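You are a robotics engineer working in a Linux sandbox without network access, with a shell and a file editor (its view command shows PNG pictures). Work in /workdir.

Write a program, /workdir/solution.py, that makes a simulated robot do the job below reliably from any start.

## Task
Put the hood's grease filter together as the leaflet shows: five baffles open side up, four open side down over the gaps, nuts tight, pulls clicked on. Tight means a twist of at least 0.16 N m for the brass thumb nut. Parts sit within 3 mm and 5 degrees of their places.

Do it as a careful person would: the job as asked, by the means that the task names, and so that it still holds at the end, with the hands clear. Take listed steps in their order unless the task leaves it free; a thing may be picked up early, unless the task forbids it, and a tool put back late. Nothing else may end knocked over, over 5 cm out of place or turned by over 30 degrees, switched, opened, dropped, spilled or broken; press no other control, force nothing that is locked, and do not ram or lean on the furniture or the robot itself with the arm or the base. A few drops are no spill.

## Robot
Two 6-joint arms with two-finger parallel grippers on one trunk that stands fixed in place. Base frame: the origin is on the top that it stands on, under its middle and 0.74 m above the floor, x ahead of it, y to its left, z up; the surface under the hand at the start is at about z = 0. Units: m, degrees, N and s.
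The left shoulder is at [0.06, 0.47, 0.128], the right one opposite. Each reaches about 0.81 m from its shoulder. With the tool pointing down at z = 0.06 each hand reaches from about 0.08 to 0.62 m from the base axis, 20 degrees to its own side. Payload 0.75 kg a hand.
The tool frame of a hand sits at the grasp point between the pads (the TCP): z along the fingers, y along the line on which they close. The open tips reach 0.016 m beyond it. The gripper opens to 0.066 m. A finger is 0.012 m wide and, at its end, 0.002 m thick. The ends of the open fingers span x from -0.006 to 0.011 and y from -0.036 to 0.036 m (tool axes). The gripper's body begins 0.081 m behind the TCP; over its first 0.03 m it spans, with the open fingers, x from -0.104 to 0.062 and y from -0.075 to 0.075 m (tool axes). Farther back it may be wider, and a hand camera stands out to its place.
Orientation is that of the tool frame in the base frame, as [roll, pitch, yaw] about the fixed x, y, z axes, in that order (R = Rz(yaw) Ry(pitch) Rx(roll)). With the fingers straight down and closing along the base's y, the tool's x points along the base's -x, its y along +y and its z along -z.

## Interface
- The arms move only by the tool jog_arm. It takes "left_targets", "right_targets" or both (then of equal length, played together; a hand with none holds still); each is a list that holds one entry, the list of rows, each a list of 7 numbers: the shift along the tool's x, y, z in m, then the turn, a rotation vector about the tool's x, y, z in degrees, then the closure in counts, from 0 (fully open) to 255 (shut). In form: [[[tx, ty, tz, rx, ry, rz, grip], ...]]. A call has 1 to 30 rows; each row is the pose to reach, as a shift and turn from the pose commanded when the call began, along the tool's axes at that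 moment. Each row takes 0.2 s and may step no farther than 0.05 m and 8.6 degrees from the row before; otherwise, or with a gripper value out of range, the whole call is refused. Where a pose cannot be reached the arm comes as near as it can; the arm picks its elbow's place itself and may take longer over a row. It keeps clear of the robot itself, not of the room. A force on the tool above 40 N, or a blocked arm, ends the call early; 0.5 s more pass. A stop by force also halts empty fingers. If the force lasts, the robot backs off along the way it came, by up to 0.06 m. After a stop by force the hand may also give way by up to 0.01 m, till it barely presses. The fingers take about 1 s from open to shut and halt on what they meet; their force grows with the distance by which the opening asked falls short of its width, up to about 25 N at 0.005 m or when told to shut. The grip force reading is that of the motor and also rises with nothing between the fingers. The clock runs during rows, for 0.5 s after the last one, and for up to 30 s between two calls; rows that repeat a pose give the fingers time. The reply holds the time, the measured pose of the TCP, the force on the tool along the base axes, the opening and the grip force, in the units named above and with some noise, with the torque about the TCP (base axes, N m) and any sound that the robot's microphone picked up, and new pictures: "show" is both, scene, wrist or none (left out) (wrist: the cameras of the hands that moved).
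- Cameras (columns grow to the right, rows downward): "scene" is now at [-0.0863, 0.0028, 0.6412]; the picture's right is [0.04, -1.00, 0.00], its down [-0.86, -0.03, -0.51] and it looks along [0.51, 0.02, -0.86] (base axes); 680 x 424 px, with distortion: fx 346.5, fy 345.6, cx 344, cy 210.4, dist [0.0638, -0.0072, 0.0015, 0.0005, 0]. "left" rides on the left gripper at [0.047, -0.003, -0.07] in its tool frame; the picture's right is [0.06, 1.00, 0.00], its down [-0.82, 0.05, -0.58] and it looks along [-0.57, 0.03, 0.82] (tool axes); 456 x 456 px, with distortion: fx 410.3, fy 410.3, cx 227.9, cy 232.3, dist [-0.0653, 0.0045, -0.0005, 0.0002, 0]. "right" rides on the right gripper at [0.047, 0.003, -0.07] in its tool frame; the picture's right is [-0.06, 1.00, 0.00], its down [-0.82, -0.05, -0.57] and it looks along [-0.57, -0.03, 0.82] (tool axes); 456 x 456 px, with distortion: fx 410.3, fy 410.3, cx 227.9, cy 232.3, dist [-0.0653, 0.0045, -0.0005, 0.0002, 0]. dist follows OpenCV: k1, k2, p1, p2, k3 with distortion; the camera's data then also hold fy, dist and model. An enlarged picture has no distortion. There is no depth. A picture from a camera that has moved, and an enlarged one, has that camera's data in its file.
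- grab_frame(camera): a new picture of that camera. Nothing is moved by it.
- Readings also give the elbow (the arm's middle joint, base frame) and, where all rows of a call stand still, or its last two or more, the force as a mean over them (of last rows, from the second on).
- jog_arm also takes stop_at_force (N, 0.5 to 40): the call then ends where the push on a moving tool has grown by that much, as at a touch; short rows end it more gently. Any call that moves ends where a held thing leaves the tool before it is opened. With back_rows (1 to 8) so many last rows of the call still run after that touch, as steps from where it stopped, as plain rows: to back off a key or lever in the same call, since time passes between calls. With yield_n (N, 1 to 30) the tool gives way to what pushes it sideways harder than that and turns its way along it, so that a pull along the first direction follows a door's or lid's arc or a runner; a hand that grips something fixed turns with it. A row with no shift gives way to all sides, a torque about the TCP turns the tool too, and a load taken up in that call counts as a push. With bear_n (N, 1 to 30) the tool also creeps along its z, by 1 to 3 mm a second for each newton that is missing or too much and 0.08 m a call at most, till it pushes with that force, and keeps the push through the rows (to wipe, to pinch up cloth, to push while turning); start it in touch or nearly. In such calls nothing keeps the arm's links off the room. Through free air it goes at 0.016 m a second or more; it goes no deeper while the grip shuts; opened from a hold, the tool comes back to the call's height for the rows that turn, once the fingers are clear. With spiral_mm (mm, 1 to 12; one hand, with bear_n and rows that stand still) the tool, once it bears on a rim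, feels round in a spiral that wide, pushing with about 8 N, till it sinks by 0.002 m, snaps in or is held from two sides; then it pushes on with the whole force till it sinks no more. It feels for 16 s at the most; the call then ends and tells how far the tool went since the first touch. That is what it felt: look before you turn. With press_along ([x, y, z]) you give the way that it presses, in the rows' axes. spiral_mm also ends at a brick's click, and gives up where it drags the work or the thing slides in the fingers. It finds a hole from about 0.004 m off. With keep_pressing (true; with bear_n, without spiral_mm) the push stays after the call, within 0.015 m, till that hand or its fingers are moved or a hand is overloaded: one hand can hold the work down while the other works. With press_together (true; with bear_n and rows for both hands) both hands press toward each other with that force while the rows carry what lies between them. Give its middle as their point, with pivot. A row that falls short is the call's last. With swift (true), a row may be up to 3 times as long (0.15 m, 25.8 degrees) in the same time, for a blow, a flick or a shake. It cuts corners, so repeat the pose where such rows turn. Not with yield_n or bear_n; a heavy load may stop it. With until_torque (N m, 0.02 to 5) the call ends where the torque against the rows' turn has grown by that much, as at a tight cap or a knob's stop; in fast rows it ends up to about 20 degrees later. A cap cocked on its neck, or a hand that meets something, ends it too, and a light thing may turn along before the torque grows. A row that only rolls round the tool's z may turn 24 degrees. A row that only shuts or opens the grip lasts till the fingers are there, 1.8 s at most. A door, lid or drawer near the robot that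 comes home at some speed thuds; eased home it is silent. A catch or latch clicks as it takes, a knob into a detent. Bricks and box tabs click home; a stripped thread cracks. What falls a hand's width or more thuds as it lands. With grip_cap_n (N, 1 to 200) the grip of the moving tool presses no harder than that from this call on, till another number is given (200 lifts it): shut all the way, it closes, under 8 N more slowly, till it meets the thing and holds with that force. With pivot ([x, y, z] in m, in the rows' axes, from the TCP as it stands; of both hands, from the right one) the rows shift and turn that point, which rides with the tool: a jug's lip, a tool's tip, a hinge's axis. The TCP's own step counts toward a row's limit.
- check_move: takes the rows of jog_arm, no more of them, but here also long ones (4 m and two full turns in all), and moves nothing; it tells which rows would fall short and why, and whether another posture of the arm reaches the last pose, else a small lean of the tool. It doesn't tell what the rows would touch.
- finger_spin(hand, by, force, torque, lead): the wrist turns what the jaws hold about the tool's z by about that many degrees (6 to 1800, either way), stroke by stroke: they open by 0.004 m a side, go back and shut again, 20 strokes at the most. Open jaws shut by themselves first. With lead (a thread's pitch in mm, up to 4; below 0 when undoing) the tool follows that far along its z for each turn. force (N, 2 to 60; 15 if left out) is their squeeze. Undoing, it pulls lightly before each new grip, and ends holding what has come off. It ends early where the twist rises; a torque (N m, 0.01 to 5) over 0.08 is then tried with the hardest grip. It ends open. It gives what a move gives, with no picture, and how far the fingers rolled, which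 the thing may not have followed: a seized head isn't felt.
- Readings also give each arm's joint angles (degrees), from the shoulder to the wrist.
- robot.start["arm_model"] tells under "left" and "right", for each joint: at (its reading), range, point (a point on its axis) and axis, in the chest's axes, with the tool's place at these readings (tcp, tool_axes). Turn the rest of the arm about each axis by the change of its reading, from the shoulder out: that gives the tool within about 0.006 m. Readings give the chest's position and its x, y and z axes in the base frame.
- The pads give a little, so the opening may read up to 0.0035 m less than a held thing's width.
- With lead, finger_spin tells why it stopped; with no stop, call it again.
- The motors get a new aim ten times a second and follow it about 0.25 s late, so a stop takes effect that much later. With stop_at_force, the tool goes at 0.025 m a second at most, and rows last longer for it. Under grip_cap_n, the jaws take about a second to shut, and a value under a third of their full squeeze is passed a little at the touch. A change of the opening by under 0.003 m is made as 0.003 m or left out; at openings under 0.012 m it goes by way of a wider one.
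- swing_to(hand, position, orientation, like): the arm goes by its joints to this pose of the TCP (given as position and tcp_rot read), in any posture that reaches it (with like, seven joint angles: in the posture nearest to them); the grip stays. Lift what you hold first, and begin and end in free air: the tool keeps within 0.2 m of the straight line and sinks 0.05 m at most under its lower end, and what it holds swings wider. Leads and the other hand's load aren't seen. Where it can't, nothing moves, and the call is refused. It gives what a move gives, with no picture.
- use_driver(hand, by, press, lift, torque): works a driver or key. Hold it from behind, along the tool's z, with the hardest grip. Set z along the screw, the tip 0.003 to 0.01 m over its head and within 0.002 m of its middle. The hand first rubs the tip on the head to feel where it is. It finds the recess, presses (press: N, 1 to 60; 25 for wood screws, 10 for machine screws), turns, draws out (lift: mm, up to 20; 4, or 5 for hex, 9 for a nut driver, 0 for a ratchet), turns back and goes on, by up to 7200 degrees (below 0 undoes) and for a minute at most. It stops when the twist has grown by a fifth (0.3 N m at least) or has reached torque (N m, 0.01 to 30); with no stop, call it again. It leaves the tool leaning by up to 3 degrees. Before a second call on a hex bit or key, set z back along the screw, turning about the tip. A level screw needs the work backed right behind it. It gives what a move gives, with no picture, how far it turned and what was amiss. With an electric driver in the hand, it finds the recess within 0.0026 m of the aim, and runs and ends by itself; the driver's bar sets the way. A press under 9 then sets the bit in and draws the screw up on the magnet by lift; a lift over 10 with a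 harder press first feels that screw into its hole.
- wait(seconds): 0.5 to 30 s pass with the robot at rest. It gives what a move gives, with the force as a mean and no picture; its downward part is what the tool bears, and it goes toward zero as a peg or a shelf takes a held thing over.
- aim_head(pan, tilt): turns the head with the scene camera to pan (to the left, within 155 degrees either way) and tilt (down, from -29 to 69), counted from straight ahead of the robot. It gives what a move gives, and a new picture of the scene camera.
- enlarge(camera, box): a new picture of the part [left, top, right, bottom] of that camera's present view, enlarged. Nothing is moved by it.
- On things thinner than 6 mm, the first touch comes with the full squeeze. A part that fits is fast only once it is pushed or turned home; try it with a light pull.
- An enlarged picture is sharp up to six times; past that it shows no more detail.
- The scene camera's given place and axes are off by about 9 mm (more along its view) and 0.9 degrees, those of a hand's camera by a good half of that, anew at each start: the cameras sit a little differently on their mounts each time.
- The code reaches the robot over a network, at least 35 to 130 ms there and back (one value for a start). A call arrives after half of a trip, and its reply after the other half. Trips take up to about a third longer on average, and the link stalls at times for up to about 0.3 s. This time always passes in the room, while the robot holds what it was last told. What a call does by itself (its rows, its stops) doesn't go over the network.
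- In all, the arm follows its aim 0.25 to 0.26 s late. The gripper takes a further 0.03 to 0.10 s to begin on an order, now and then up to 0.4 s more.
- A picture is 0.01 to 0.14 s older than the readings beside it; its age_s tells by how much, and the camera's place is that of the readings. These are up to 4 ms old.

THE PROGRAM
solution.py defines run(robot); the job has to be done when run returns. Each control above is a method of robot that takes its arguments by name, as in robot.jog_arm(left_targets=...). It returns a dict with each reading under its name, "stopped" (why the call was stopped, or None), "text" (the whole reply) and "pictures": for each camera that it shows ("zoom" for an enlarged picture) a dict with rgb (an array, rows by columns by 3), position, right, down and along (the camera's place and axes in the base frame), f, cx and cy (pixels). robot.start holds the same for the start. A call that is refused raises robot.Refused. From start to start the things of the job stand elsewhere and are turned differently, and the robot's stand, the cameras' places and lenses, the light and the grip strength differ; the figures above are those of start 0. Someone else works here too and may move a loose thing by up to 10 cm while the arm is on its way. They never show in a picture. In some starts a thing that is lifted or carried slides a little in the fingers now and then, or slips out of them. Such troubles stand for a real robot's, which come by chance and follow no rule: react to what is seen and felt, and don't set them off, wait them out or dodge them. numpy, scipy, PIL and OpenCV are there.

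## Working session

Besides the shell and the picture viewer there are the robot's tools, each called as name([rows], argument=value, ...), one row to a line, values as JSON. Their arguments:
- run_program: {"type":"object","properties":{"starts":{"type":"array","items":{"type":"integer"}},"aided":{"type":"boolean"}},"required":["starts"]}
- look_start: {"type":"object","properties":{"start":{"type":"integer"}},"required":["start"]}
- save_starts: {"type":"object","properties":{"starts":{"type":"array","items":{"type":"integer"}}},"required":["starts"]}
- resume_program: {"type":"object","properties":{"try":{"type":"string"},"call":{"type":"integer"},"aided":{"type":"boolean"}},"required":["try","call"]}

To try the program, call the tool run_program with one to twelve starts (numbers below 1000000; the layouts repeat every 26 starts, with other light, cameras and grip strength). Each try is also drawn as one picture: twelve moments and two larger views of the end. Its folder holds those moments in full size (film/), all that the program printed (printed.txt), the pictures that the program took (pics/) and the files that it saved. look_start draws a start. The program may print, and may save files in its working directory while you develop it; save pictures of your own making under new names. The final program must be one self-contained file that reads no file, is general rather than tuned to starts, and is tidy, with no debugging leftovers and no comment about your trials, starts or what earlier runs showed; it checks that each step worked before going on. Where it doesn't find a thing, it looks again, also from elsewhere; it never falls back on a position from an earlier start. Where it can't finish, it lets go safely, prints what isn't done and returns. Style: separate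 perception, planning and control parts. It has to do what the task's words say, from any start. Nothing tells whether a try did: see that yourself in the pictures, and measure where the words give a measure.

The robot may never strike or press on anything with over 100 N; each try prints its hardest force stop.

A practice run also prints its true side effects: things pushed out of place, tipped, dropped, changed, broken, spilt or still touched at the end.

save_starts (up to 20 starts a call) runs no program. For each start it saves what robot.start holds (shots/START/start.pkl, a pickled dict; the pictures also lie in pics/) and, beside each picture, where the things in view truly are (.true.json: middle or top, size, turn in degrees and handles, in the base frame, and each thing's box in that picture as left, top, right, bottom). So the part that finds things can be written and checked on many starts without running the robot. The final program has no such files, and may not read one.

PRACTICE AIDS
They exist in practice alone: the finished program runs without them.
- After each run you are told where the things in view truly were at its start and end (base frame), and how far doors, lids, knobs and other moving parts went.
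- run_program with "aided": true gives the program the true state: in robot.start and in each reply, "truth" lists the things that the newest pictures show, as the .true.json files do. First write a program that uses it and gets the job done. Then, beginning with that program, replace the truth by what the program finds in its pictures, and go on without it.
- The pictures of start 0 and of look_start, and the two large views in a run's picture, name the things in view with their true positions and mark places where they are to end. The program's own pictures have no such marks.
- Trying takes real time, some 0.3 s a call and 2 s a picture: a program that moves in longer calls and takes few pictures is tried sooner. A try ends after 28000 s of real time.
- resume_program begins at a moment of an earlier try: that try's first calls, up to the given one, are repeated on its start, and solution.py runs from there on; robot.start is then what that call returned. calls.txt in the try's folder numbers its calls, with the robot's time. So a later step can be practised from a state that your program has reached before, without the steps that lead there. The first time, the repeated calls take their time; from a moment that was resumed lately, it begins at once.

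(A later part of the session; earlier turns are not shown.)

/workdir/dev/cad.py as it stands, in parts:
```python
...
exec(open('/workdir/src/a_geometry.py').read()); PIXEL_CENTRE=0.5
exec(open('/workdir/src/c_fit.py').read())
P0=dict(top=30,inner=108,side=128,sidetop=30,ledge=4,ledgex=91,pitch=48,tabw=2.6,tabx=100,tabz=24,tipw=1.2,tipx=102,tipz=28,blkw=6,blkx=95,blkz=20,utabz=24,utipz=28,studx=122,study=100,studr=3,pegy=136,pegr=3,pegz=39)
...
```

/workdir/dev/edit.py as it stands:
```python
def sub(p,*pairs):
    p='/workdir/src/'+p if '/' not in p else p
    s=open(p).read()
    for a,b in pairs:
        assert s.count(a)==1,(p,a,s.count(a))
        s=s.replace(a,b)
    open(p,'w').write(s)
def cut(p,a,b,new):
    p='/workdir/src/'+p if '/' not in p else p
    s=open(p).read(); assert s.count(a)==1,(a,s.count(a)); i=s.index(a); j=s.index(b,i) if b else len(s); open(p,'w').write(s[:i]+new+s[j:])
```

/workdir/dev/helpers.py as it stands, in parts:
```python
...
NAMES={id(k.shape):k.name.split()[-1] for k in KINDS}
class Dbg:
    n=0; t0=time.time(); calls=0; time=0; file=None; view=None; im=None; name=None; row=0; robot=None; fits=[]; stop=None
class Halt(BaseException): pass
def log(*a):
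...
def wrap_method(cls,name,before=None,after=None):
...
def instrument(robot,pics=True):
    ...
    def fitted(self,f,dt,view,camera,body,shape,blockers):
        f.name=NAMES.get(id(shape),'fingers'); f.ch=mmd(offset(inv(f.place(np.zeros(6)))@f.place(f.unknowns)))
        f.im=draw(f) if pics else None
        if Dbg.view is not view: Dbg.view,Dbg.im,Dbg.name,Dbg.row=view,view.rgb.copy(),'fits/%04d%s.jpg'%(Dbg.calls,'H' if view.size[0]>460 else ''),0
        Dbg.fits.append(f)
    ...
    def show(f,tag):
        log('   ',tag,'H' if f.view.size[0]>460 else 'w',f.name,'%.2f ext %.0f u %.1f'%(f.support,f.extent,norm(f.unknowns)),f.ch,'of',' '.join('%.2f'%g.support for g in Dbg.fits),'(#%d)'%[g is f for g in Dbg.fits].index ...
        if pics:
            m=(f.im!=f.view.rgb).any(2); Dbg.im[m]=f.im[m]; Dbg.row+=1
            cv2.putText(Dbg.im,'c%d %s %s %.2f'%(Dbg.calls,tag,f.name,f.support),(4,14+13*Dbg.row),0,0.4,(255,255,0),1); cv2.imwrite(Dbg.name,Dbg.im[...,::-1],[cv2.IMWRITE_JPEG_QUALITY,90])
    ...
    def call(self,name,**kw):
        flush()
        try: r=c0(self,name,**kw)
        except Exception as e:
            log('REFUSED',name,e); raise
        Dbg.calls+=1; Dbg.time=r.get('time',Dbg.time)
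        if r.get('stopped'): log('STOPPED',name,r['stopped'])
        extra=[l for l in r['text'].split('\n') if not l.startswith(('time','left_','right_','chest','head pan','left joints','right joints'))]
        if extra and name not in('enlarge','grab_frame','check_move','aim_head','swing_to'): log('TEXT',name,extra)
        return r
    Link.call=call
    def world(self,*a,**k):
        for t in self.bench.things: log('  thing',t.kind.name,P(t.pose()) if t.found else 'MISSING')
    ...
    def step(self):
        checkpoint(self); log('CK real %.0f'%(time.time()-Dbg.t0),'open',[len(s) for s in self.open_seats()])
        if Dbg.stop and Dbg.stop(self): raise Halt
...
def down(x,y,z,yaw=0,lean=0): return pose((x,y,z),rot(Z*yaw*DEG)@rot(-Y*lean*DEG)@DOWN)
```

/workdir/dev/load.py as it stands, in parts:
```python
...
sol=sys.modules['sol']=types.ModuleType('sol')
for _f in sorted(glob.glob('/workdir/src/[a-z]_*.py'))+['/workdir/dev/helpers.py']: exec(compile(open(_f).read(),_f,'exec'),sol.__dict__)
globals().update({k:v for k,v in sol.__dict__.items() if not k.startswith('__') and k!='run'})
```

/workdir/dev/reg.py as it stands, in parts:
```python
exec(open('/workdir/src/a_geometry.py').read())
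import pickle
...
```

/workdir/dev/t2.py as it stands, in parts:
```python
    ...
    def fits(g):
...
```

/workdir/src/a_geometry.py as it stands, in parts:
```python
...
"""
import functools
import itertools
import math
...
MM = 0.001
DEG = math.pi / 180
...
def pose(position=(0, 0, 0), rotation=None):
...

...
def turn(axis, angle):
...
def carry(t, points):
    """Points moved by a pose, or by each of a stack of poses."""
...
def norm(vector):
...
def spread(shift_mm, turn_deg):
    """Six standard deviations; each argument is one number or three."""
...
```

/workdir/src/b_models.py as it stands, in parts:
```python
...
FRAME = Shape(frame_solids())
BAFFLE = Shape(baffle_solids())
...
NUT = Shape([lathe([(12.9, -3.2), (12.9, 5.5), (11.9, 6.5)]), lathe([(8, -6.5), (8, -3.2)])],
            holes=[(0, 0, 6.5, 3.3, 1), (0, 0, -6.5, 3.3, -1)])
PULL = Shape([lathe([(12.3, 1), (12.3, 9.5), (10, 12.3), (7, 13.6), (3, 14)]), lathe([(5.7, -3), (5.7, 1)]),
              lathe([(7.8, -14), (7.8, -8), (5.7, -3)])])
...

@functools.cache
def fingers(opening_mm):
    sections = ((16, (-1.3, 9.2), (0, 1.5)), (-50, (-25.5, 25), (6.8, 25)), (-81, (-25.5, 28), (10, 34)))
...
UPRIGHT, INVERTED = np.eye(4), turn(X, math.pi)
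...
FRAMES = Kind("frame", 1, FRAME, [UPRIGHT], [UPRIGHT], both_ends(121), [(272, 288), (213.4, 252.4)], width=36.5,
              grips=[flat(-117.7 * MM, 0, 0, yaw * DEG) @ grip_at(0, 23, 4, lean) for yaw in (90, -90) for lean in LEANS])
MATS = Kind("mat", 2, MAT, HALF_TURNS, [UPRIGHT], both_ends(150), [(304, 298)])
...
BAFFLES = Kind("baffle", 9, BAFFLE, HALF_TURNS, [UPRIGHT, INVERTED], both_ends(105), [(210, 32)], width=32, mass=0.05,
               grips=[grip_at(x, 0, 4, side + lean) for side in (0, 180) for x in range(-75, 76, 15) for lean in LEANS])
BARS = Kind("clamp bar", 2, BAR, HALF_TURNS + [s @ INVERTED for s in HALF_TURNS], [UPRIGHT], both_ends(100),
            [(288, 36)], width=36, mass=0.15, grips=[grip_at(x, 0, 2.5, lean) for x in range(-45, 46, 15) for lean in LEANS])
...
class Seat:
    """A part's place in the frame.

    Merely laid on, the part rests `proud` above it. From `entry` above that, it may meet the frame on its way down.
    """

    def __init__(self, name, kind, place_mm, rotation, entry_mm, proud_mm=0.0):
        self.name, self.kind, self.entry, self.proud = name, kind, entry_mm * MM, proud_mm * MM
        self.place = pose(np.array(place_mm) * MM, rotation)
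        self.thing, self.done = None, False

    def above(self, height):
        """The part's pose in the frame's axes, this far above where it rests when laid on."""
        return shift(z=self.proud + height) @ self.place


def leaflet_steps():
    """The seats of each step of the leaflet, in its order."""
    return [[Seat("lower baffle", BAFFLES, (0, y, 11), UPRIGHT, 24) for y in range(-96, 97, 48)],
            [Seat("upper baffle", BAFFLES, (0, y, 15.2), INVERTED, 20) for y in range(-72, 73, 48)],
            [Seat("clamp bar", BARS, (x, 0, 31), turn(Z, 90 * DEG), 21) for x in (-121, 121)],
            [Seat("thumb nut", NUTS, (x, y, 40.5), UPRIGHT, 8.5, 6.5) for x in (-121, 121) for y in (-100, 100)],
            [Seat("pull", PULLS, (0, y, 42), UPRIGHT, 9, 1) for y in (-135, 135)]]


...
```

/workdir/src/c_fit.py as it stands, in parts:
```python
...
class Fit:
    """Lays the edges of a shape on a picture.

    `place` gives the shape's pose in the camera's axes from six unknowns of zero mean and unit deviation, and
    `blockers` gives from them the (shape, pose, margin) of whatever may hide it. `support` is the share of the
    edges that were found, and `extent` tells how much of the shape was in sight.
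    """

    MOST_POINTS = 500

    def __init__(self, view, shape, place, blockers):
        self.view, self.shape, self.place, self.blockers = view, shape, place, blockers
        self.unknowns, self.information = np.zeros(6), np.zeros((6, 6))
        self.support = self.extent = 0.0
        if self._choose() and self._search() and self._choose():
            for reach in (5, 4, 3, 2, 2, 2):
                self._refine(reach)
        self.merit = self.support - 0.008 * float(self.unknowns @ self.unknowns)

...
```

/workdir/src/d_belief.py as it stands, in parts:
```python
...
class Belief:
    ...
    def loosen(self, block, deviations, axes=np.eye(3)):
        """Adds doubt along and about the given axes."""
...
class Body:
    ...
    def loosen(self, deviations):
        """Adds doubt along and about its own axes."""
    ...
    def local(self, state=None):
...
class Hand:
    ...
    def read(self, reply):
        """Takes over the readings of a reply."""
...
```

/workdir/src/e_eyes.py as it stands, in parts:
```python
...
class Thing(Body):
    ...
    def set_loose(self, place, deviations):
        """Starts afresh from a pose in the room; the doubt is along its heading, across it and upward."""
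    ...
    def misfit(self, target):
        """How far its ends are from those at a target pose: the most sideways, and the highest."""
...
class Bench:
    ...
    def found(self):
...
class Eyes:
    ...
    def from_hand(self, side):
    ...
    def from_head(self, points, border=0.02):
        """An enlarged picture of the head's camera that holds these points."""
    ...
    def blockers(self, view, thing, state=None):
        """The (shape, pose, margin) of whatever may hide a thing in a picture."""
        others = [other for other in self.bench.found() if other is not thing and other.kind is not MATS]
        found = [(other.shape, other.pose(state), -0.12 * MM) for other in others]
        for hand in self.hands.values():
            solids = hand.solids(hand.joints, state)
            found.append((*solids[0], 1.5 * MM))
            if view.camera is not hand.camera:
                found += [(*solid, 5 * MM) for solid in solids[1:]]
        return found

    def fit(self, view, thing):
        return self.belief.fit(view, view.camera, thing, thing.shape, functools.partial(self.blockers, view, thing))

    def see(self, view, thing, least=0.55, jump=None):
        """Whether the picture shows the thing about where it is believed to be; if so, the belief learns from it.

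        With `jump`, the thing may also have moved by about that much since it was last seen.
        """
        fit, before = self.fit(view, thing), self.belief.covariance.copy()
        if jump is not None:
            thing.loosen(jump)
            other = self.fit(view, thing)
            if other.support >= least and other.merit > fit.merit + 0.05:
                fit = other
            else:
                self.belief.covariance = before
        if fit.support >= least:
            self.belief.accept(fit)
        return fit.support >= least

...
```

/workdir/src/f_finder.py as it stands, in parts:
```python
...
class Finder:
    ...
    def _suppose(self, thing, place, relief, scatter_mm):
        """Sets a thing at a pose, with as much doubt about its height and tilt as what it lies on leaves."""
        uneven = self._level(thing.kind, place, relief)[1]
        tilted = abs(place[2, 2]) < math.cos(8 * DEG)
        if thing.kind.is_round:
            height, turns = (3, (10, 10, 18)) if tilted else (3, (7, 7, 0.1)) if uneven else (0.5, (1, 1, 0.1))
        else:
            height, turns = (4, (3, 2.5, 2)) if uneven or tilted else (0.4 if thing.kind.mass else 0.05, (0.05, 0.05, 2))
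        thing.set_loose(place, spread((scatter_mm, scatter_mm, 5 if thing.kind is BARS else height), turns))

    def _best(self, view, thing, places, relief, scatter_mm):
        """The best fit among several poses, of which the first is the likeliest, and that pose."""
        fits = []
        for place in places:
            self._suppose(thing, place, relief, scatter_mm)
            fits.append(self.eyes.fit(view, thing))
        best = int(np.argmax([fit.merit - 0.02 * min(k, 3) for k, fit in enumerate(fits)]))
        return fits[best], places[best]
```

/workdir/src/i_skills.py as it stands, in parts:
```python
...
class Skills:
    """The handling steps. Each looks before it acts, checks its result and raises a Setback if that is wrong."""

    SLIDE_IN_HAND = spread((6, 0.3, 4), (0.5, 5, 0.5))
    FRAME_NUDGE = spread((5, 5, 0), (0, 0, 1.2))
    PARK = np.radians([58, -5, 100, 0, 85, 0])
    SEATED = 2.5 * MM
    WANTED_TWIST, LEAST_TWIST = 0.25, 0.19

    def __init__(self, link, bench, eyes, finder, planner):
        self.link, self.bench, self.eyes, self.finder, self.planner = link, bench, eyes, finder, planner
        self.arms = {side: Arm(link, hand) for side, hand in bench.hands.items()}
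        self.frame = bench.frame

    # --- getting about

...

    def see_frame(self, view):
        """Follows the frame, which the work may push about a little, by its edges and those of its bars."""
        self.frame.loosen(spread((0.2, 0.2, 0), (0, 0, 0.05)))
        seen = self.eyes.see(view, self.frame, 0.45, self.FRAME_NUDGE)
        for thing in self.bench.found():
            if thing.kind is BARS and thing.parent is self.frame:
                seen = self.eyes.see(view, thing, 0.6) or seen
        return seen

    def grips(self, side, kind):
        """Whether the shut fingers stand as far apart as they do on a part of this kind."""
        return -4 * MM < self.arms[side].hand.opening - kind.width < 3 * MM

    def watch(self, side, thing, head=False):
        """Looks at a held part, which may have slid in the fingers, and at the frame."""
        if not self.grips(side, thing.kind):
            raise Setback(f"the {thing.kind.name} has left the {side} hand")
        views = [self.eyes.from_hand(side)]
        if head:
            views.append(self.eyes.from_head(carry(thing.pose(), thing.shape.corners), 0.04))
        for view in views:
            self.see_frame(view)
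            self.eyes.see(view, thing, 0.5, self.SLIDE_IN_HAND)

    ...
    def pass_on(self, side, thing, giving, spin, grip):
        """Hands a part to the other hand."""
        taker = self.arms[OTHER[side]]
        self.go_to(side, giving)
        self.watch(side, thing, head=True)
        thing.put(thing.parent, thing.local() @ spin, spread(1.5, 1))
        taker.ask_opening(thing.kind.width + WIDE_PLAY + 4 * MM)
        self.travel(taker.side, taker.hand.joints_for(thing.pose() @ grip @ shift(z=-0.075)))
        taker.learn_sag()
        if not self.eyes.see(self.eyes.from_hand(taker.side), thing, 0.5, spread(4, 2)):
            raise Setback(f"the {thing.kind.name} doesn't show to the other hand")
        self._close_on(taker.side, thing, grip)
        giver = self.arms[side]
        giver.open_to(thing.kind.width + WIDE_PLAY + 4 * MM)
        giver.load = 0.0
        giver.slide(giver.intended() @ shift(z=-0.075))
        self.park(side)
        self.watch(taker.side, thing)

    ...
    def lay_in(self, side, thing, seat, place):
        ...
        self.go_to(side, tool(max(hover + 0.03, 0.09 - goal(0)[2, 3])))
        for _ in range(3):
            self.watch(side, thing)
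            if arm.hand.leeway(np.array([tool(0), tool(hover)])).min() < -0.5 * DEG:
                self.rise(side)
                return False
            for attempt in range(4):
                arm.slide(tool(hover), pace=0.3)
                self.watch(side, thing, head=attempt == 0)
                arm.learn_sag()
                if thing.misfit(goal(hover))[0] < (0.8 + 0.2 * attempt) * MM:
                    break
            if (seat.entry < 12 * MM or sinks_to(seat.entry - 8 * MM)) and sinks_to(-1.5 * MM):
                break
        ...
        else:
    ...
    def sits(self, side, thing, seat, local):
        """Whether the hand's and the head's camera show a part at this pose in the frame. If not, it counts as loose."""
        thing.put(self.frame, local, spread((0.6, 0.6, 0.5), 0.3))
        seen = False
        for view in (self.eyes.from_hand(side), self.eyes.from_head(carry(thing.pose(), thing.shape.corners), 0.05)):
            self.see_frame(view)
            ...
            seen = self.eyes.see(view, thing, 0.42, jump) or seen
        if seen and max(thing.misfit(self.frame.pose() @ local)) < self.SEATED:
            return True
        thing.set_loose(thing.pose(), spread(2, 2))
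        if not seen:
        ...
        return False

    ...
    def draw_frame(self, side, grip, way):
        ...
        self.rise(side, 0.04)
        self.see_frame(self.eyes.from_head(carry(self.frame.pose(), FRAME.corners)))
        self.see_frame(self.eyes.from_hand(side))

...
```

View /workdir/dev/a.png

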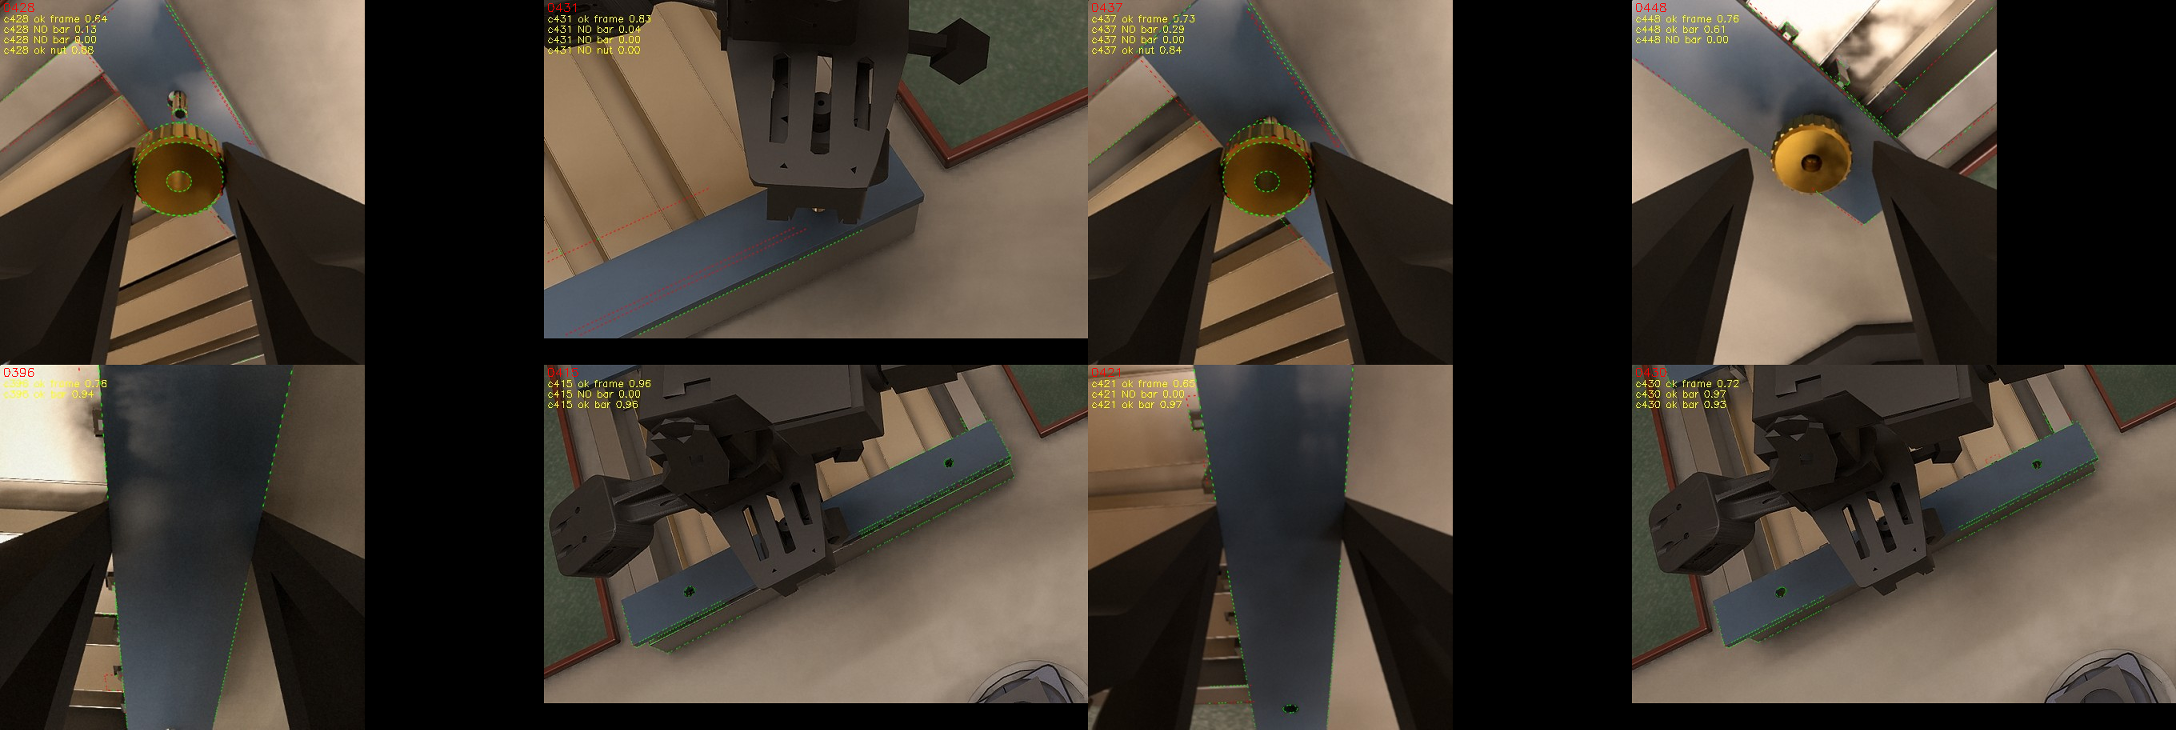

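```bash
cd /workdir/dev; python - <<'E'
from edit import *
sub('a_geometry.py',("import functools\n","import copy\nimport functools\n"),
('''    @functools.cache
    def skin(''','''    def joined(self, pieces):
        """The edges and faces of this shape together with those of other (shape, pose) pieces."""
        whole = copy.copy(self)
        for shape, place in pieces:
            rotation, normals = place[:3, :3].T, shape.planes[:, :3] @ place[:3, :3].T
            added = dict(points=carry(place, shape.points), tangents=shape.tangents @ rotation,
                         side_a=shape.side_a @ rotation, side_b=shape.side_b @ rotation,
                         kind=shape.kind, edge=shape.edge + whole.edge.max() + 1,
                         planes=np.c_[normals, shape.planes[:, 3] - normals @ place[:3, 3]],
                         first_plane=shape.first_plane + len(whole.planes))
            for name, values in added.items():
                setattr(whole, name, np.concatenate([getattr(whole, name), values]))
        return whole

    @functools.cache
    def skin('''))
sub('b_models.py',('''    Merely laid on, the part rests `proud` above it. From `entry` above that, it may meet the frame on its way down.
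''','''    Merely laid on, the part rests `proud` above it. From `entry` above that, it may meet the frame on its way down.
    If it stays more than `caught` too high, it has come to rest on something else.
'''),
('''entry_mm, proud_mm=0.0):
        self.name, self.kind, self.entry, self.proud = name, kind, entry_mm * MM, proud_mm * MM
''','''entry_mm, caught_mm, proud_mm=0.0):
        self.name, self.kind = name, kind
        self.entry, self.caught, self.proud = entry_mm * MM, caught_mm * MM, proud_mm * MM
'''),
("UPRIGHT, 24) for","UPRIGHT, 24, 9) for"),("(0, y, 15.2), INVERTED, 20)","(0, y, 17), INVERTED, 19, 3.5)"),
("turn(Z, 90 * DEG), 21)","turn(Z, 90 * DEG), 21, 3)"),("UPRIGHT, 8.5, 6.5)","UPRIGHT, 8.5, 4, 6.5)"),("UPRIGHT, 9, 1)","UPRIGHT, 9, 4, 1)"))
sub('c_fit.py',("self.merit = self.support - 0.008 * float(self.unknowns @ self.unknowns)","self.merit = (self.support - self.BY_CHANCE) * self.extent - 0.7 * float(self.unknowns @ self.unknowns)"),
("    MOST_POINTS = 500\n","    MOST_POINTS, BY_CHANCE = 500, 0.38\n"),
("edges that were found, and `extent` tells how much of the shape was in sight.","edges that were found, `extent` tells how much of the shape was in sight, and `merit` weighs both for\n    comparing fits."))
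sub('e_eyes.py',('''        others = [other for other in self.bench.found() if other is not thing and other.kind is not MATS]
''','''        others = [other for other in self.bench.found() if thing not in (other, other.parent) and other.kind is not MATS]
'''),
('''        return self.belief.fit(view, view.camera, thing, thing.shape, functools.partial(self.blockers, view, thing))
''','''        """Fits a thing to a picture, together with the parts that sit in it."""
        shape = thing.shape.joined([(part.shape, part.local()) for part in self.bench.found() if part.parent is thing])
        return self.belief.fit(view, view.camera, thing, shape, functools.partial(self.blockers, view, thing))
'''),
('''        if jump is not None:
''','''        if jump is not None and fit.extent > (45 if thing.kind is FRAMES else 0):
'''),
("other.merit > fit.merit + 0.05:","other.merit > fit.merit + 0.8 * math.sqrt(other.extent):"))
sub('f_finder.py',("fit.merit - 0.02 * min(k, 3)","fit.merit - 1.8 * min(k, 3)"),
("thing.set_loose(place, spread((scatter_mm, scatter_mm, 5 if thing.kind is BARS else height), turns))",
 "lengthwise = scatter_mm * (1.8 if thing.kind in (BAFFLES, BARS) else 1)\n        thing.set_loose(place, spread((lengthwise, scatter_mm, 5 if thing.kind is BARS else height), turns))"))
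cut('i_skills.py','    def see_frame(','    def grips(','''    def see_frame(self, view):
        """Follows the frame, which the work may push about a little."""
        self.frame.loosen(spread((0.2, 0.2, 0), (0, 0, 0.05)))
        return self.eyes.see(view, self.frame, 0.45, self.FRAME_NUDGE)

    def overview(self, *things):
        """A picture of the head's camera that holds these things."""
        return self.eyes.from_head(np.vstack([carry(thing.pose(), thing.shape.corners) for thing in things]), 0.015)

''')
sub('i_skills.py',('''    def watch(self, side, thing, head=False):
        """Looks at a held part, which may have slid in the fingers, and at the frame."""''','''    def watch(self, side, thing, *others):
        """Looks at a held part, which may have slid in the fingers, and at the frame.

        If things are named, the head looks too, at those.
        """'''),
('''        views = [self.eyes.from_hand(side)]
        if head:
            views.append(self.eyes.from_head(carry(thing.pose(), thing.shape.corners), 0.04))
        for view in views:
''','''        for view in [self.eyes.from_hand(side)] + [self.overview(*others) for _ in others[:1]]:
'''),
("        self.watch(side, thing, head=True)\n        thing.put","        self.watch(side, thing, thing)\n        thing.put"),
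("        self.watch(side, thing, head=True)\n        arm.learn","        self.watch(side, thing, thing)\n        arm.learn"),
("self.watch(side, thing, head=attempt == 0)","self.watch(side, thing, *[thing, self.frame] * (attempt == 0))"),
("self.eyes.from_head(carry(thing.pose(), thing.shape.corners), 0.05)):","self.overview(self.frame)):"),
("self.see_frame(self.eyes.from_head(carry(self.frame.pose(), FRAME.corners)))","self.see_frame(self.overview(self.frame))"),
("    SEATED = 2.5 * MM\n",""),
('''        thing.put(self.frame, local, spread((0.6, 0.6, 0.5), 0.3))
        seen = False
''','''        thing.put(self.frame, local, spread((0.6, 0.6, 0.5), 0.3))
        seen = False
'''),
('''        if seen and max(thing.misfit(self.frame.pose() @ local)) < self.SEATED:
            return True
''','''        aside, above = thing.misfit(self.frame.pose() @ local)
        if seen and aside < max(seat.caught, 4 * MM) and above < seat.caught:
            thing.put(self.frame, local, spread(0.5, 0.3))
            return True
'''))
sub('/workdir/dev/helpers.py',("f.name=NAMES.get(id(shape),'fingers')","f.name=body.kind.name.split()[-1] if hasattr(body,'kind') else 'fingers'"),
("' '.join('%.2f'%g.support for g in Dbg.fits)","' '.join('%.2f/%.0f'%(g.support,g.merit) for g in Dbg.fits)"),
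("        if r.get('stopped'):","        if r.get('truth') and name in('enlarge','grab_frame'):\n            tr=r['truth']; tr=tr['things'] if isinstance(tr,dict) else tr\n            if Dbg.truth_at!=Dbg.moves: Dbg.truth=[]\n            Dbg.truth=Dbg.truth+tr; Dbg.truth_at=Dbg.moves\n        if name in('jog_arm','swing_to'): Dbg.moves+=1\n        if r.get('stopped'):"),
("fits=[]; stop=None","fits=[]; stop=None; truth=[]; truth_at=-1; moves=0; frame=None"),
("    def world(self","""    def versus(self,r,dt,side,thing,*a):
        if Dbg.truth_at!=Dbg.moves: return
        key=thing.kind.name.split()[-1]; p=thing.pose()[:3,3]*1000
        c=[t for t in Dbg.truth if key in t['name']]
        Dbg.frame=next((t for t in Dbg.truth if 'frame' in t['name']),Dbg.frame)
        if not c or not Dbg.frame: return
        t=min(c,key=lambda t:norm(np.array(t['centre'])*1000-p))
        fe=self.frame.pose()[:3,3]*1000-np.array(Dbg.frame['centre'])*[1000,1000,0]
        z=carry(thing.pose(),thing.shape.corners)[:,2]*1000
        log('  TRUTH',key,'err',(p-np.array(t['centre'])*1000-fe).round(1),'frame err',fe.round(1),'foot/top err',(np.array([z.min(),z.max()])-np.array(t['foot_top_z'])*1000).round(1),'true rel',((np.array(t['centre'])-Dbg.frame['centre'])*1000+[0,0,25]).round(),'yaw',t['yaw'],Dbg.frame['yaw'],'tilt',t['tilt'])
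    wrap_method(Skills,'watch',after=versus); wrap_method(Skills,'sits',after=versus)
    def world(self"""),
("log('CK real %.0f'%(time.time()-Dbg.t0),","log('CK real %.0f cpu %.0f'%(time.time()-Dbg.t0,time.process_time()),"))
E
grep -n "def sits" -A22 ../src/i_skills.py; python -c "
exec(open('/workdir/dev/load.py').read())
import time;t=time.time();s=FRAME.joined([(BAFFLE,np.eye(4))]*9+[(NUT,np.eye(4))]*4);print(time.time()-t,len(s.points),len(s.planes),len(FRAME.points),len(BAFFLE.points),len(NUT.points),len(NUT.planes),len(PULL.planes))"; free -m; nproc
```

```text
201:    def sits(self, side, thing, seat, local):
202-        """Whether the hand's and the head's camera show a part at this pose in the frame. If not, it counts as loose."""
203-        thing.put(self.frame, local, spread((0.6, 0.6, 0.5), 0.3))
204-        seen = False
205-        for view in (self.eyes.from_hand(side), self.overview(self.frame)):
206-            self.see_frame(view)
207-            jump = spread((3, 3, 5), 8) if thing.kind.is_round else spread((2.5, 2.5, 8), (4, 3, 1))
208-            seen = self.eyes.see(view, thing, 0.42, jump) or seen
209-        aside, above = thing.misfit(self.frame.pose() @ local)
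210-        if seen and aside < max(seat.caught, 4 * MM) and above < seat.caught:
211-            thing.put(self.frame, local, spread(0.5, 0.3))
212-            return True
213-        thing.set_loose(thing.pose(), spread(2, 2))
214-        if not seen:
215-            self.finder.lose(thing)
216-        return False
217-
218-    # --- work on the frame
219-
220-    def draw_frame(self, side, grip, way):
221-        """Draws the frame towards the robot by its near rail."""
222-        arm = self.arms[side]
223-        arm.ask_opening(FRAMES.width + WIDE_PLAY + 4 * MM)
0.001383066177368164 16020 928 5416 1004 392 76 174
               total        used        free      shared  buff/cache   available
Mem:            3984         360        3539          13         310        3624
Swap:              0           0           0
2
```

run_program(starts=[0,27,28,30,35,36,37,38], aided=true)

```text
start 0: the program ran to its end; ended at 723 s after 600 calls; force stops 0; side effects: filter bar is still touched; picture: runs/025_start0/film.png
truly, at the start (base frame, m): filter frame middle [0.37, 0.07, 0.025], turned -90.0 degrees; filter baffle middle [0.33, 0.511, 0.016], turned 90.0 degrees; filter baffle middle [0.33, 0.453, 0.016], turned 90.0 degrees; filter baffle middle [0.33, 0.395, 0.016], turned -90.0 degrees; filter baffle middle [0.33, 0.337, 0.016], turned 90.0 degrees; filter baffle middle [0.33, 0.279, 0.016], turned -90.0 degrees; filter baffle middle [0.323, -0.12, 0.016], turned 90.0 degrees; filter baffle middle [0.323, -0.176, 0.016], turned -90.0 degrees; filter baffle middle [0.323, -0.232, 0.016], turned 90.0 degrees; filter baffle middle [0.324, -0.288, 0.016], turned 90.0 degrees; blue clamp bar middle [0.493, 0.395, 0.021], turned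 -90.0 degrees; blue clamp bar middle [0.486, -0.245, 0.021], turned -90.0 degrees; black pull middle [0.39, -0.34, 0.023], turned 90.0 degrees; black pull middle [0.071, -0.299, 0.014], turned -29.0 degrees; brass thumb nut middle [0.279, -0.489, 0.007], turned -25.0 degrees; brass thumb nut middle [0.115, -0.09, 0.007], turned -2.0 degrees
truly, at the end (base frame, m): filter frame middle [0.329, 0.073, 0.025], turned -89.0 degrees; filter baffle middle [0.33, 0.049, 0.017], turned 91.0 degrees; filter baffle middle [0.328, 0.145, 0.017], turned 91.0 degrees; filter baffle middle [0.33, 0.073, 0.011], turned -89.0 degrees; filter baffle middle [0.328, 0.097, 0.017], turned 91.0 degrees; filter baffle middle [0.329, 0.025, 0.011], turned -89.0 degrees; filter baffle middle [0.329, 0.169, 0.011], turned 91.0 degrees; filter baffle middle [0.33, -0.023, 0.011], turned -89.0 degrees; filter baffle middle [0.331, 0.002, 0.017], turned 91.0 degrees; filter baffle middle [0.329, 0.121, 0.011], turned -89.0 degrees; blue clamp bar middle [0.449, 0.075, 0.031], turned -89.0 degrees; blue clamp bar middle [0.208, 0.072, 0.091], turned -89.0 degrees; black pull middle [0.071, -0.299, 0.014], turned -29.0 degrees; brass thumb nut middle [0.115, -0.09, 0.007], turned -2.0 degrees; brass thumb nut middle [0.621, -0.286, 0.007], turned 157.0 degrees; nut board middle [0.363, -0.246, 0.009], turned -90.0 degrees
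Trying again: the clamp bar doesn't go into its seat.
Trying again: the clamp bar doesn't go into its seat.
Trying again: the clamp bar doesn't go into its seat.
Trying again: the clamp bar doesn't go into its seat.

start 27: the program ran to its end; ended at 624 s after 462 calls; force stops 1, the hardest at 45 N; side effects: none; picture: runs/025_start27/film.png
truly, at the start (base frame, m): filter frame middle [0.37, -0.13, 0.025], turned -90.0 degrees; filter baffle middle [0.33, 0.311, 0.016], turned 90.0 degrees; filter baffle middle [0.33, 0.253, 0.016], turned 90.0 degrees; filter baffle middle [0.33, 0.195, 0.016], turned -90.0 degrees; filter baffle middle [0.33, 0.137, 0.016], turned 90.0 degrees; filter baffle middle [0.33, 0.079, 0.016], turned -90.0 degrees; filter baffle middle [0.33, -0.329, 0.016], turned 90.0 degrees; filter baffle middle [0.33, -0.385, 0.016], turned -90.0 degrees; filter baffle middle [0.33, -0.441, 0.016], turned 90.0 degrees; filter baffle middle [0.33, -0.497, 0.016], turned 90.0 degrees; blue clamp bar middle [0.493, 0.195, 0.021], turned -90.0 degrees; blue clamp bar middle [0.493, -0.455, 0.021], turned -90.0 degrees; black pull middle [0.396, -0.549, 0.023], turned 90.0 degrees; black pull middle [0.288, -0.654, 0.014], turned 52.0 degrees; brass thumb nut middle [0.209, -0.563, 0.011], turned 142.0 degrees; brass thumb nut middle [0.134, -0.307, 0.007], turned -162.0 degrees
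truly, at the end (base frame, m): filter frame middle [0.328, -0.134, 0.025], turned -91.0 degrees; filter baffle middle [0.328, -0.229, 0.011], turned -91.0 degrees; filter baffle middle [0.329, -0.134, 0.011], turned -91.0 degrees; filter baffle middle [0.329, -0.039, 0.011], turned -91.0 degrees; filter baffle middle [0.33, -0.063, 0.017], turned 89.0 degrees; filter baffle middle [0.328, -0.182, 0.011], turned 89.0 degrees; filter baffle middle [0.328, -0.206, 0.017], turned 89.0 degrees; filter baffle middle [0.328, -0.087, 0.011], turned -91.0 degrees; filter baffle middle [0.329, -0.11, 0.017], turned 89.0 degrees; filter baffle middle [0.329, -0.158, 0.017], turned 89.0 degrees; blue clamp bar middle [0.208, -0.132, 0.031], turned -91.0 degrees; blue clamp bar middle [0.449, -0.135, 0.031], turned -91.0 degrees; black pull middle [0.396, -0.549, 0.023], turned 90.0 degrees; black pull middle [0.288, -0.654, 0.014], turned 52.0 degrees; brass thumb nut middle [0.102, -0.624, 0.007], turned 151.0 degrees; brass thumb nut middle [0.209, -0.563, 0.011], turned 143.0 degrees
Trying again: the baffle doesn't show between the fingers.
Trying again: the right arm stopped: stopped in row 5 (right hand): the force on the tool passed its limit at 45 N (the readings are from after the stop); the commanded pose is now the measured one.
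Trying again: the baffle isn't where it was.
Trying again: the thumb nut isn't where it was.

start 28: the program ran to its end; ended at 806 s after 602 calls; force stops 2, the hardest at 40 N; side effects: filter bar is still touched; picture: runs/025_start28/film.png
truly, at the start (base frame, m): filter frame middle [0.37, 0.07, 0.025], turned -90.0 degrees; filter baffle middle [0.33, 0.511, 0.016], turned 90.0 degrees; filter baffle middle [0.33, 0.453, 0.016], turned 90.0 degrees; filter baffle middle [0.33, 0.395, 0.016], turned -90.0 degrees; filter baffle middle [0.33, 0.337, 0.016], turned 90.0 degrees; filter baffle middle [0.33, 0.279, 0.016], turned -90.0 degrees; filter baffle middle [0.33, -0.129, 0.016], turned 90.0 degrees; filter baffle middle [0.092, -0.199, 0.007], turned 0.0 degrees; filter baffle middle [0.33, -0.241, 0.016], turned 90.0 degrees; filter baffle middle [0.33, -0.297, 0.016], turned 90.0 degrees; blue clamp bar middle [0.493, 0.395, 0.021], turned -90.0 degrees; blue clamp bar middle [0.493, -0.255, 0.021], turned -90.0 degrees; black pull middle [0.396, -0.349, 0.023], turned 90.0 degrees; black pull middle [0.293, -0.383, 0.023], turned -72.0 degrees; brass thumb nut middle [0.609, -0.25, 0.007], turned 144.0 degrees; brass thumb nut middle [0.225, -0.437, 0.007], turned 141.0 degrees
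truly, at the end (base frame, m): filter frame middle [0.325, 0.07, 0.025], turned -93.0 degrees; filter baffle middle [0.33, 0.142, 0.017], turned 87.0 degrees; filter baffle middle [0.324, 0.045, 0.017], turned 87.0 degrees; filter baffle middle [0.326, 0.069, 0.011], turned -93.0 degrees; filter baffle middle [0.327, 0.094, 0.017], turned 87.0 degrees; filter baffle middle [0.319, -0.026, 0.011], turned -94.0 degrees; filter baffle middle [0.327, 0.118, 0.011], turned -93.0 degrees; filter baffle middle [0.322, 0.022, 0.011], turned -94.0 degrees; filter baffle middle [0.32, -0.002, 0.017], turned 87.0 degrees; filter baffle middle [0.331, 0.166, 0.011], turned 87.0 degrees; blue clamp bar middle [0.444, 0.062, 0.031], turned 86.0 degrees; blue clamp bar middle [0.206, 0.077, 0.031], turned -93.0 degrees; black pull middle [0.293, -0.383, 0.023], turned -72.0 degrees; brass thumb nut middle [0.609, -0.25, 0.007], turned 144.0 degrees; brass thumb nut middle [0.199, -0.023, 0.04], turned 161.0 degrees; brass thumb nut middle [0.439, -0.037, 0.046], turned -115.0 degrees
Trying again: the right arm stopped: stopped in row 16 (right hand): the held thing left the tool; the commanded pose is now the measured one.
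Trying again: the clamp bar doesn't go into its seat.
Trying again: the right arm stopped: stopped in row 5 (right hand): the force on the tool passed its limit at 40 N (the readings are from after the stop); the commanded pose is now the measured one.
Trying again: the thumb nut isn't on its stud.

start 30: the program ran to its end; ended at 321 s after 276 calls; force stops 0; side effects: baffle is still touched; picture: runs/025_start30/film.png
truly, at the start (base frame, m): filter frame middle [0.33, -0.036, 0.025], turned -88.0 degrees; filter baffle middle [0.28, 0.411, 0.016], turned 90.0 degrees; filter baffle middle [0.28, 0.353, 0.016], turned 90.0 degrees; filter baffle middle [0.28, 0.295, 0.016], turned -90.0 degrees; filter baffle middle [0.28, 0.237, 0.016], turned 90.0 degrees; filter baffle middle [0.28, 0.179, 0.016], turned -90.0 degrees; filter baffle middle [0.28, -0.229, 0.016], turned 90.0 degrees; filter baffle middle [0.28, -0.285, 0.016], turned -90.0 degrees; filter baffle middle [0.28, -0.341, 0.016], turned 90.0 degrees; filter baffle middle [0.28, -0.397, 0.016], turned 90.0 degrees; blue clamp bar middle [0.443, 0.295, 0.021], turned -90.0 degrees; blue clamp bar middle [0.443, -0.355, 0.021], turned -90.0 degrees; black pull middle [0.346, -0.449, 0.023], turned 90.0 degrees; black pull middle [0.518, -0.315, 0.014], turned 8.0 degrees; brass thumb nut middle [0.24, -0.57, 0.007], turned -103.0 degrees; brass thumb nut middle [0.384, -0.6, 0.007], turned 169.0 degrees
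truly, at the end (base frame, m): filter frame middle [0.312, -0.041, 0.025], turned -88.0 degrees; filter baffle middle [0.28, 0.411, 0.016], turned 90.0 degrees; filter baffle middle [0.28, 0.353, 0.016], turned 90.0 degrees; filter baffle middle [0.259, -0.043, 0.1], turned 93.0 degrees; filter baffle middle [0.28, 0.237, 0.016], turned 90.0 degrees; filter baffle middle [0.28, 0.179, 0.016], turned -90.0 degrees; filter baffle middle [0.28, -0.229, 0.016], turned 90.0 degrees; filter baffle middle [0.28, -0.285, 0.016], turned -90.0 degrees; filter baffle middle [0.28, -0.341, 0.016], turned 90.0 degrees; filter baffle middle [0.28, -0.397, 0.016], turned 90.0 degrees; blue clamp bar middle [0.443, 0.295, 0.021], turned -90.0 degrees; blue clamp bar middle [0.443, -0.355, 0.021], turned -90.0 degrees; black pull middle [0.346, -0.449, 0.023], turned 90.0 degrees; black pull middle [0.518, -0.315, 0.014], turned 8.0 degrees; brass thumb nut middle [0.24, -0.57, 0.007], turned -103.0 degrees; brass thumb nut middle [0.384, -0.6, 0.007], turned 169.0 degrees
Trying again: the lower baffle doesn't go into its seat.
Trying again: the lower baffle doesn't go into its seat.
Trying again: the lower baffle doesn't go into its seat.
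Trying again: the lower baffle doesn't go into its seat.

start 35: the program ran to its end; ended at 931 s after 653 calls; force stops 0; side effects: none; picture: runs/025_start35/film.png
truly, at the start (base frame, m): filter frame middle [0.37, -0.13, 0.025], turned -90.0 degrees; filter baffle middle [0.33, 0.311, 0.016], turned 90.0 degrees; filter baffle middle [0.33, 0.253, 0.016], turned 90.0 degrees; filter baffle middle [0.388, 0.438, 0.007], turned -74.0 degrees; filter baffle middle [0.33, 0.137, 0.016], turned 90.0 degrees; filter baffle middle [0.33, 0.079, 0.016], turned -90.0 degrees; filter baffle middle [0.33, -0.329, 0.016], turned 90.0 degrees; filter baffle middle [0.33, -0.385, 0.016], turned -90.0 degrees; filter baffle middle [0.33, -0.441, 0.016], turned 90.0 degrees; filter baffle middle [0.33, -0.497, 0.016], turned 90.0 degrees; blue clamp bar middle [0.493, 0.195, 0.021], turned -90.0 degrees; blue clamp bar middle [0.493, -0.455, 0.021], turned -90.0 degrees; black pull middle [0.396, -0.549, 0.023], turned 90.0 degrees; black pull middle [0.583, -0.656, 0.014], turned 51.0 degrees; brass thumb nut middle [0.068, -0.316, 0.007], turned -50.0 degrees; brass thumb nut middle [0.393, -0.651, 0.007], turned -87.0 degrees
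truly, at the end (base frame, m): filter frame middle [0.328, -0.132, 0.025], turned -91.0 degrees; filter baffle middle [0.33, -0.06, 0.017], turned 89.0 degrees; filter baffle middle [0.328, -0.131, 0.011], turned -91.0 degrees; filter baffle middle [0.33, -0.035, 0.011], turned -91.0 degrees; filter baffle middle [0.326, -0.228, 0.011], turned -91.0 degrees; filter baffle middle [0.326, -0.18, 0.011], turned 89.0 degrees; filter baffle middle [0.327, -0.203, 0.017], turned 89.0 degrees; filter baffle middle [0.329, -0.084, 0.011], turned -91.0 degrees; filter baffle middle [0.329, -0.155, 0.017], turned 89.0 degrees; filter baffle middle [0.329, -0.108, 0.017], turned 89.0 degrees; blue clamp bar middle [0.209, -0.13, 0.031], turned -91.0 degrees; blue clamp bar middle [0.449, -0.134, 0.031], turned -91.0 degrees; black pull middle [0.396, -0.549, 0.023], turned 90.0 degrees; black pull middle [0.583, -0.656, 0.014], turned 51.0 degrees; brass thumb nut middle [0.068, -0.316, 0.007], turned -50.0 degrees; brass thumb nut middle [0.446, -0.234, 0.04], turned -48.0 degrees
Trying again: the thumb nut isn't where it was.
Trying again: the right arm stopped: out of reach.
Trying again: the right arm stopped: out of reach.
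Trying again: the right arm stopped: out of reach.

start 36: the program ran to its end; ended at 354 s after 302 calls; force stops 0; side effects: baffle is still touched; picture: runs/025_start36/film.png
truly, at the start (base frame, m): filter frame middle [0.37, 0.07, 0.025], turned -90.0 degrees; filter baffle middle [0.33, 0.511, 0.016], turned 90.0 degrees; filter baffle middle [0.33, 0.453, 0.016], turned 90.0 degrees; filter baffle middle [0.33, 0.395, 0.016], turned -90.0 degrees; filter baffle middle [0.33, 0.337, 0.016], turned 90.0 degrees; filter baffle middle [0.33, 0.279, 0.016], turned -90.0 degrees; filter baffle middle [0.33, -0.129, 0.016], turned 90.0 degrees; filter baffle middle [0.161, -0.218, 0.007], turned 179.0 degrees; filter baffle middle [0.33, -0.241, 0.016], turned 90.0 degrees; filter baffle middle [0.33, -0.297, 0.016], turned 90.0 degrees; blue clamp bar middle [0.493, 0.395, 0.021], turned -90.0 degrees; blue clamp bar middle [0.493, -0.255, 0.021], turned -90.0 degrees; black pull middle [0.396, -0.349, 0.023], turned 90.0 degrees; black pull middle [0.195, -0.351, 0.012], turned 90.0 degrees; brass thumb nut middle [0.437, -0.511, 0.007], turned -163.0 degrees; brass thumb nut middle [0.297, -0.436, 0.007], turned -47.0 degrees
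truly, at the end (base frame, m): filter frame middle [0.33, 0.075, 0.025], turned -89.0 degrees; filter baffle middle [0.329, 0.075, 0.011], turned -89.0 degrees; filter baffle middle [0.33, 0.337, 0.016], turned 90.0 degrees; filter baffle middle [0.325, 0.027, 0.09], turned -90.0 degrees; filter baffle middle [0.33, -0.129, 0.016], turned 90.0 degrees; filter baffle middle [0.161, -0.218, 0.007], turned 179.0 degrees; filter baffle middle [0.33, -0.241, 0.016], turned 90.0 degrees; filter baffle middle [0.33, -0.297, 0.016], turned 90.0 degrees; blue clamp bar middle [0.493, 0.395, 0.021], turned -90.0 degrees; blue clamp bar middle [0.493, -0.255, 0.021], turned -90.0 degrees; black pull middle [0.396, -0.349, 0.023], turned 90.0 degrees; black pull middle [0.195, -0.351, 0.012], turned 90.0 degrees; brass thumb nut middle [0.437, -0.511, 0.007], turned -163.0 degrees; brass thumb nut middle [0.297, -0.436, 0.007], turned -47.0 degrees; brass thumb nut middle [0.26, -0.35, 0.016], turned -162.0 degrees; brass thumb nut middle [0.592, -0.293, 0.007], turned -38.0 degrees
Trying again: the frame doesn't show.
Trying again: the lower baffle doesn't go into its seat.
Trying again: the lower baffle doesn't go into its seat.
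Trying again: the lower baffle doesn't go into its seat.

start 37: the program ran to its end; ended at 595 s after 483 calls; force stops 0; side effects: filter bar is still touched; picture: runs/025_start37/film.png
truly, at the start (base frame, m): filter frame middle [0.37, 0.07, 0.025], turned -90.0 degrees; filter baffle middle [0.33, 0.511, 0.016], turned 90.0 degrees; filter baffle middle [0.33, 0.453, 0.016], turned 90.0 degrees; filter baffle middle [0.33, 0.395, 0.016], turned -90.0 degrees; filter baffle middle [0.33, 0.337, 0.016], turned 90.0 degrees; filter baffle middle [0.33, 0.279, 0.016], turned -90.0 degrees; filter baffle middle [0.33, -0.129, 0.016], turned 90.0 degrees; filter baffle middle [0.29, -0.178, 0.016], turned 92.0 degrees; filter baffle middle [0.33, -0.241, 0.016], turned 90.0 degrees; filter baffle middle [0.33, -0.297, 0.016], turned 90.0 degrees; blue clamp bar middle [0.493, 0.395, 0.021], turned -90.0 degrees; blue clamp bar middle [0.493, -0.255, 0.021], turned -90.0 degrees; black pull middle [0.396, -0.349, 0.023], turned 90.0 degrees; black pull middle [0.377, -0.452, 0.014], turned -122.0 degrees; brass thumb nut middle [0.626, -0.342, 0.007], turned 49.0 degrees; brass thumb nut middle [0.166, -0.347, 0.007], turned -5.0 degrees
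truly, at the end (base frame, m): filter frame middle [0.33, 0.075, 0.025], turned -89.0 degrees; filter baffle middle [0.33, 0.146, 0.017], turned 91.0 degrees; filter baffle middle [0.331, 0.05, 0.017], turned 91.0 degrees; filter baffle middle [0.331, 0.074, 0.011], turned -89.0 degrees; filter baffle middle [0.33, 0.098, 0.017], turned 91.0 degrees; filter baffle middle [0.33, 0.026, 0.011], turned -89.0 degrees; filter baffle middle [0.332, 0.003, 0.017], turned 91.0 degrees; filter baffle middle [0.332, -0.021, 0.011], turned 91.0 degrees; filter baffle middle [0.33, 0.122, 0.011], turned -89.0 degrees; filter baffle middle [0.329, 0.17, 0.011], turned -89.0 degrees; blue clamp bar middle [0.451, 0.076, 0.031], turned -89.0 degrees; blue clamp bar middle [0.21, 0.072, 0.087], turned -89.0 degrees; black pull middle [0.396, -0.349, 0.023], turned 90.0 degrees; brass thumb nut middle [0.626, -0.342, 0.007], turned 49.0 degrees; brass thumb nut middle [0.166, -0.347, 0.007], turned -5.0 degrees; baffle board middle [0.37, 0.395, 0.009], turned -90.0 degrees
Trying again: the baffle isn't where it was.
Trying again: the clamp bar doesn't go into its seat.
Trying again: the clamp bar doesn't go into its seat.
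Trying again: the clamp bar doesn't go into its seat.

start 38: the program ran to its end; ended at 888 s after 666 calls; force stops 2, the hardest at 40 N; side effects: filter nut is still touched; picture: runs/025_start38/film.png
truly, at the start (base frame, m): filter frame middle [0.37, 0.07, 0.025], turned -90.0 degrees; filter baffle middle [0.33, 0.511, 0.016], turned 90.0 degrees; filter baffle middle [0.33, 0.453, 0.016], turned 90.0 degrees; filter baffle middle [0.33, 0.395, 0.016], turned -90.0 degrees; filter baffle middle [0.33, 0.337, 0.016], turned 90.0 degrees; filter baffle middle [0.33, 0.279, 0.016], turned -90.0 degrees; filter baffle middle [0.33, -0.129, 0.016], turned 90.0 degrees; filter baffle middle [0.33, -0.185, 0.016], turned -90.0 degrees; filter baffle middle [0.33, -0.241, 0.016], turned 90.0 degrees; filter baffle middle [0.33, -0.297, 0.016], turned 90.0 degrees; blue clamp bar middle [0.493, 0.395, 0.021], turned -90.0 degrees; blue clamp bar middle [0.493, -0.255, 0.021], turned -90.0 degrees; black pull middle [0.396, -0.349, 0.023], turned 90.0 degrees; black pull middle [0.266, -0.469, 0.014], turned -161.0 degrees; brass thumb nut middle [0.306, -0.511, 0.007], turned -143.0 degrees; brass thumb nut middle [0.156, -0.368, 0.007], turned -98.0 degrees
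truly, at the end (base frame, m): filter frame middle [0.32, 0.098, 0.03], turned -85.0 degrees; filter baffle middle [0.319, 0.122, 0.023], turned 95.0 degrees; filter baffle middle [0.314, 0.169, 0.022], turned 95.0 degrees; filter baffle middle [0.316, 0.146, 0.017], turned -85.0 degrees; filter baffle middle [0.323, 0.074, 0.022], turned 95.0 degrees; filter baffle middle [0.32, 0.098, 0.017], turned -85.0 degrees; filter baffle middle [0.312, 0.194, 0.017], turned -85.0 degrees; filter baffle middle [0.328, 0.002, 0.017], turned -85.0 degrees; filter baffle middle [0.327, 0.026, 0.022], turned 95.0 degrees; filter baffle middle [0.324, 0.049, 0.017], turned -85.0 degrees; blue clamp bar middle [0.438, 0.108, 0.042], turned -85.0 degrees; blue clamp bar middle [0.2, 0.087, 0.032], turned -85.0 degrees; black pull middle [0.396, -0.349, 0.023], turned 90.0 degrees; black pull middle [0.266, -0.469, 0.014], turned -161.0 degrees; brass thumb nut middle [0.3, -0.274, 0.016], turned -82.0 degrees; brass thumb nut middle [0.208, -0.012, 0.041], turned -160.0 degrees
Trying again: the thumb nut isn't on its stud.
Trying again: the thumb nut doesn't go into its seat.
Trying again: the left arm stopped: stopped in row 4 (left hand): the force on the tool passed its limit at 40 N (the readings are from after the stop); the commanded pose is now the measured one.
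Trying again: the left arm stopped: stopped in row 3 (left hand): the force on the tool passed its limit at 40 N (the readings are from after the stop); the commanded pose is now the measured one.
```

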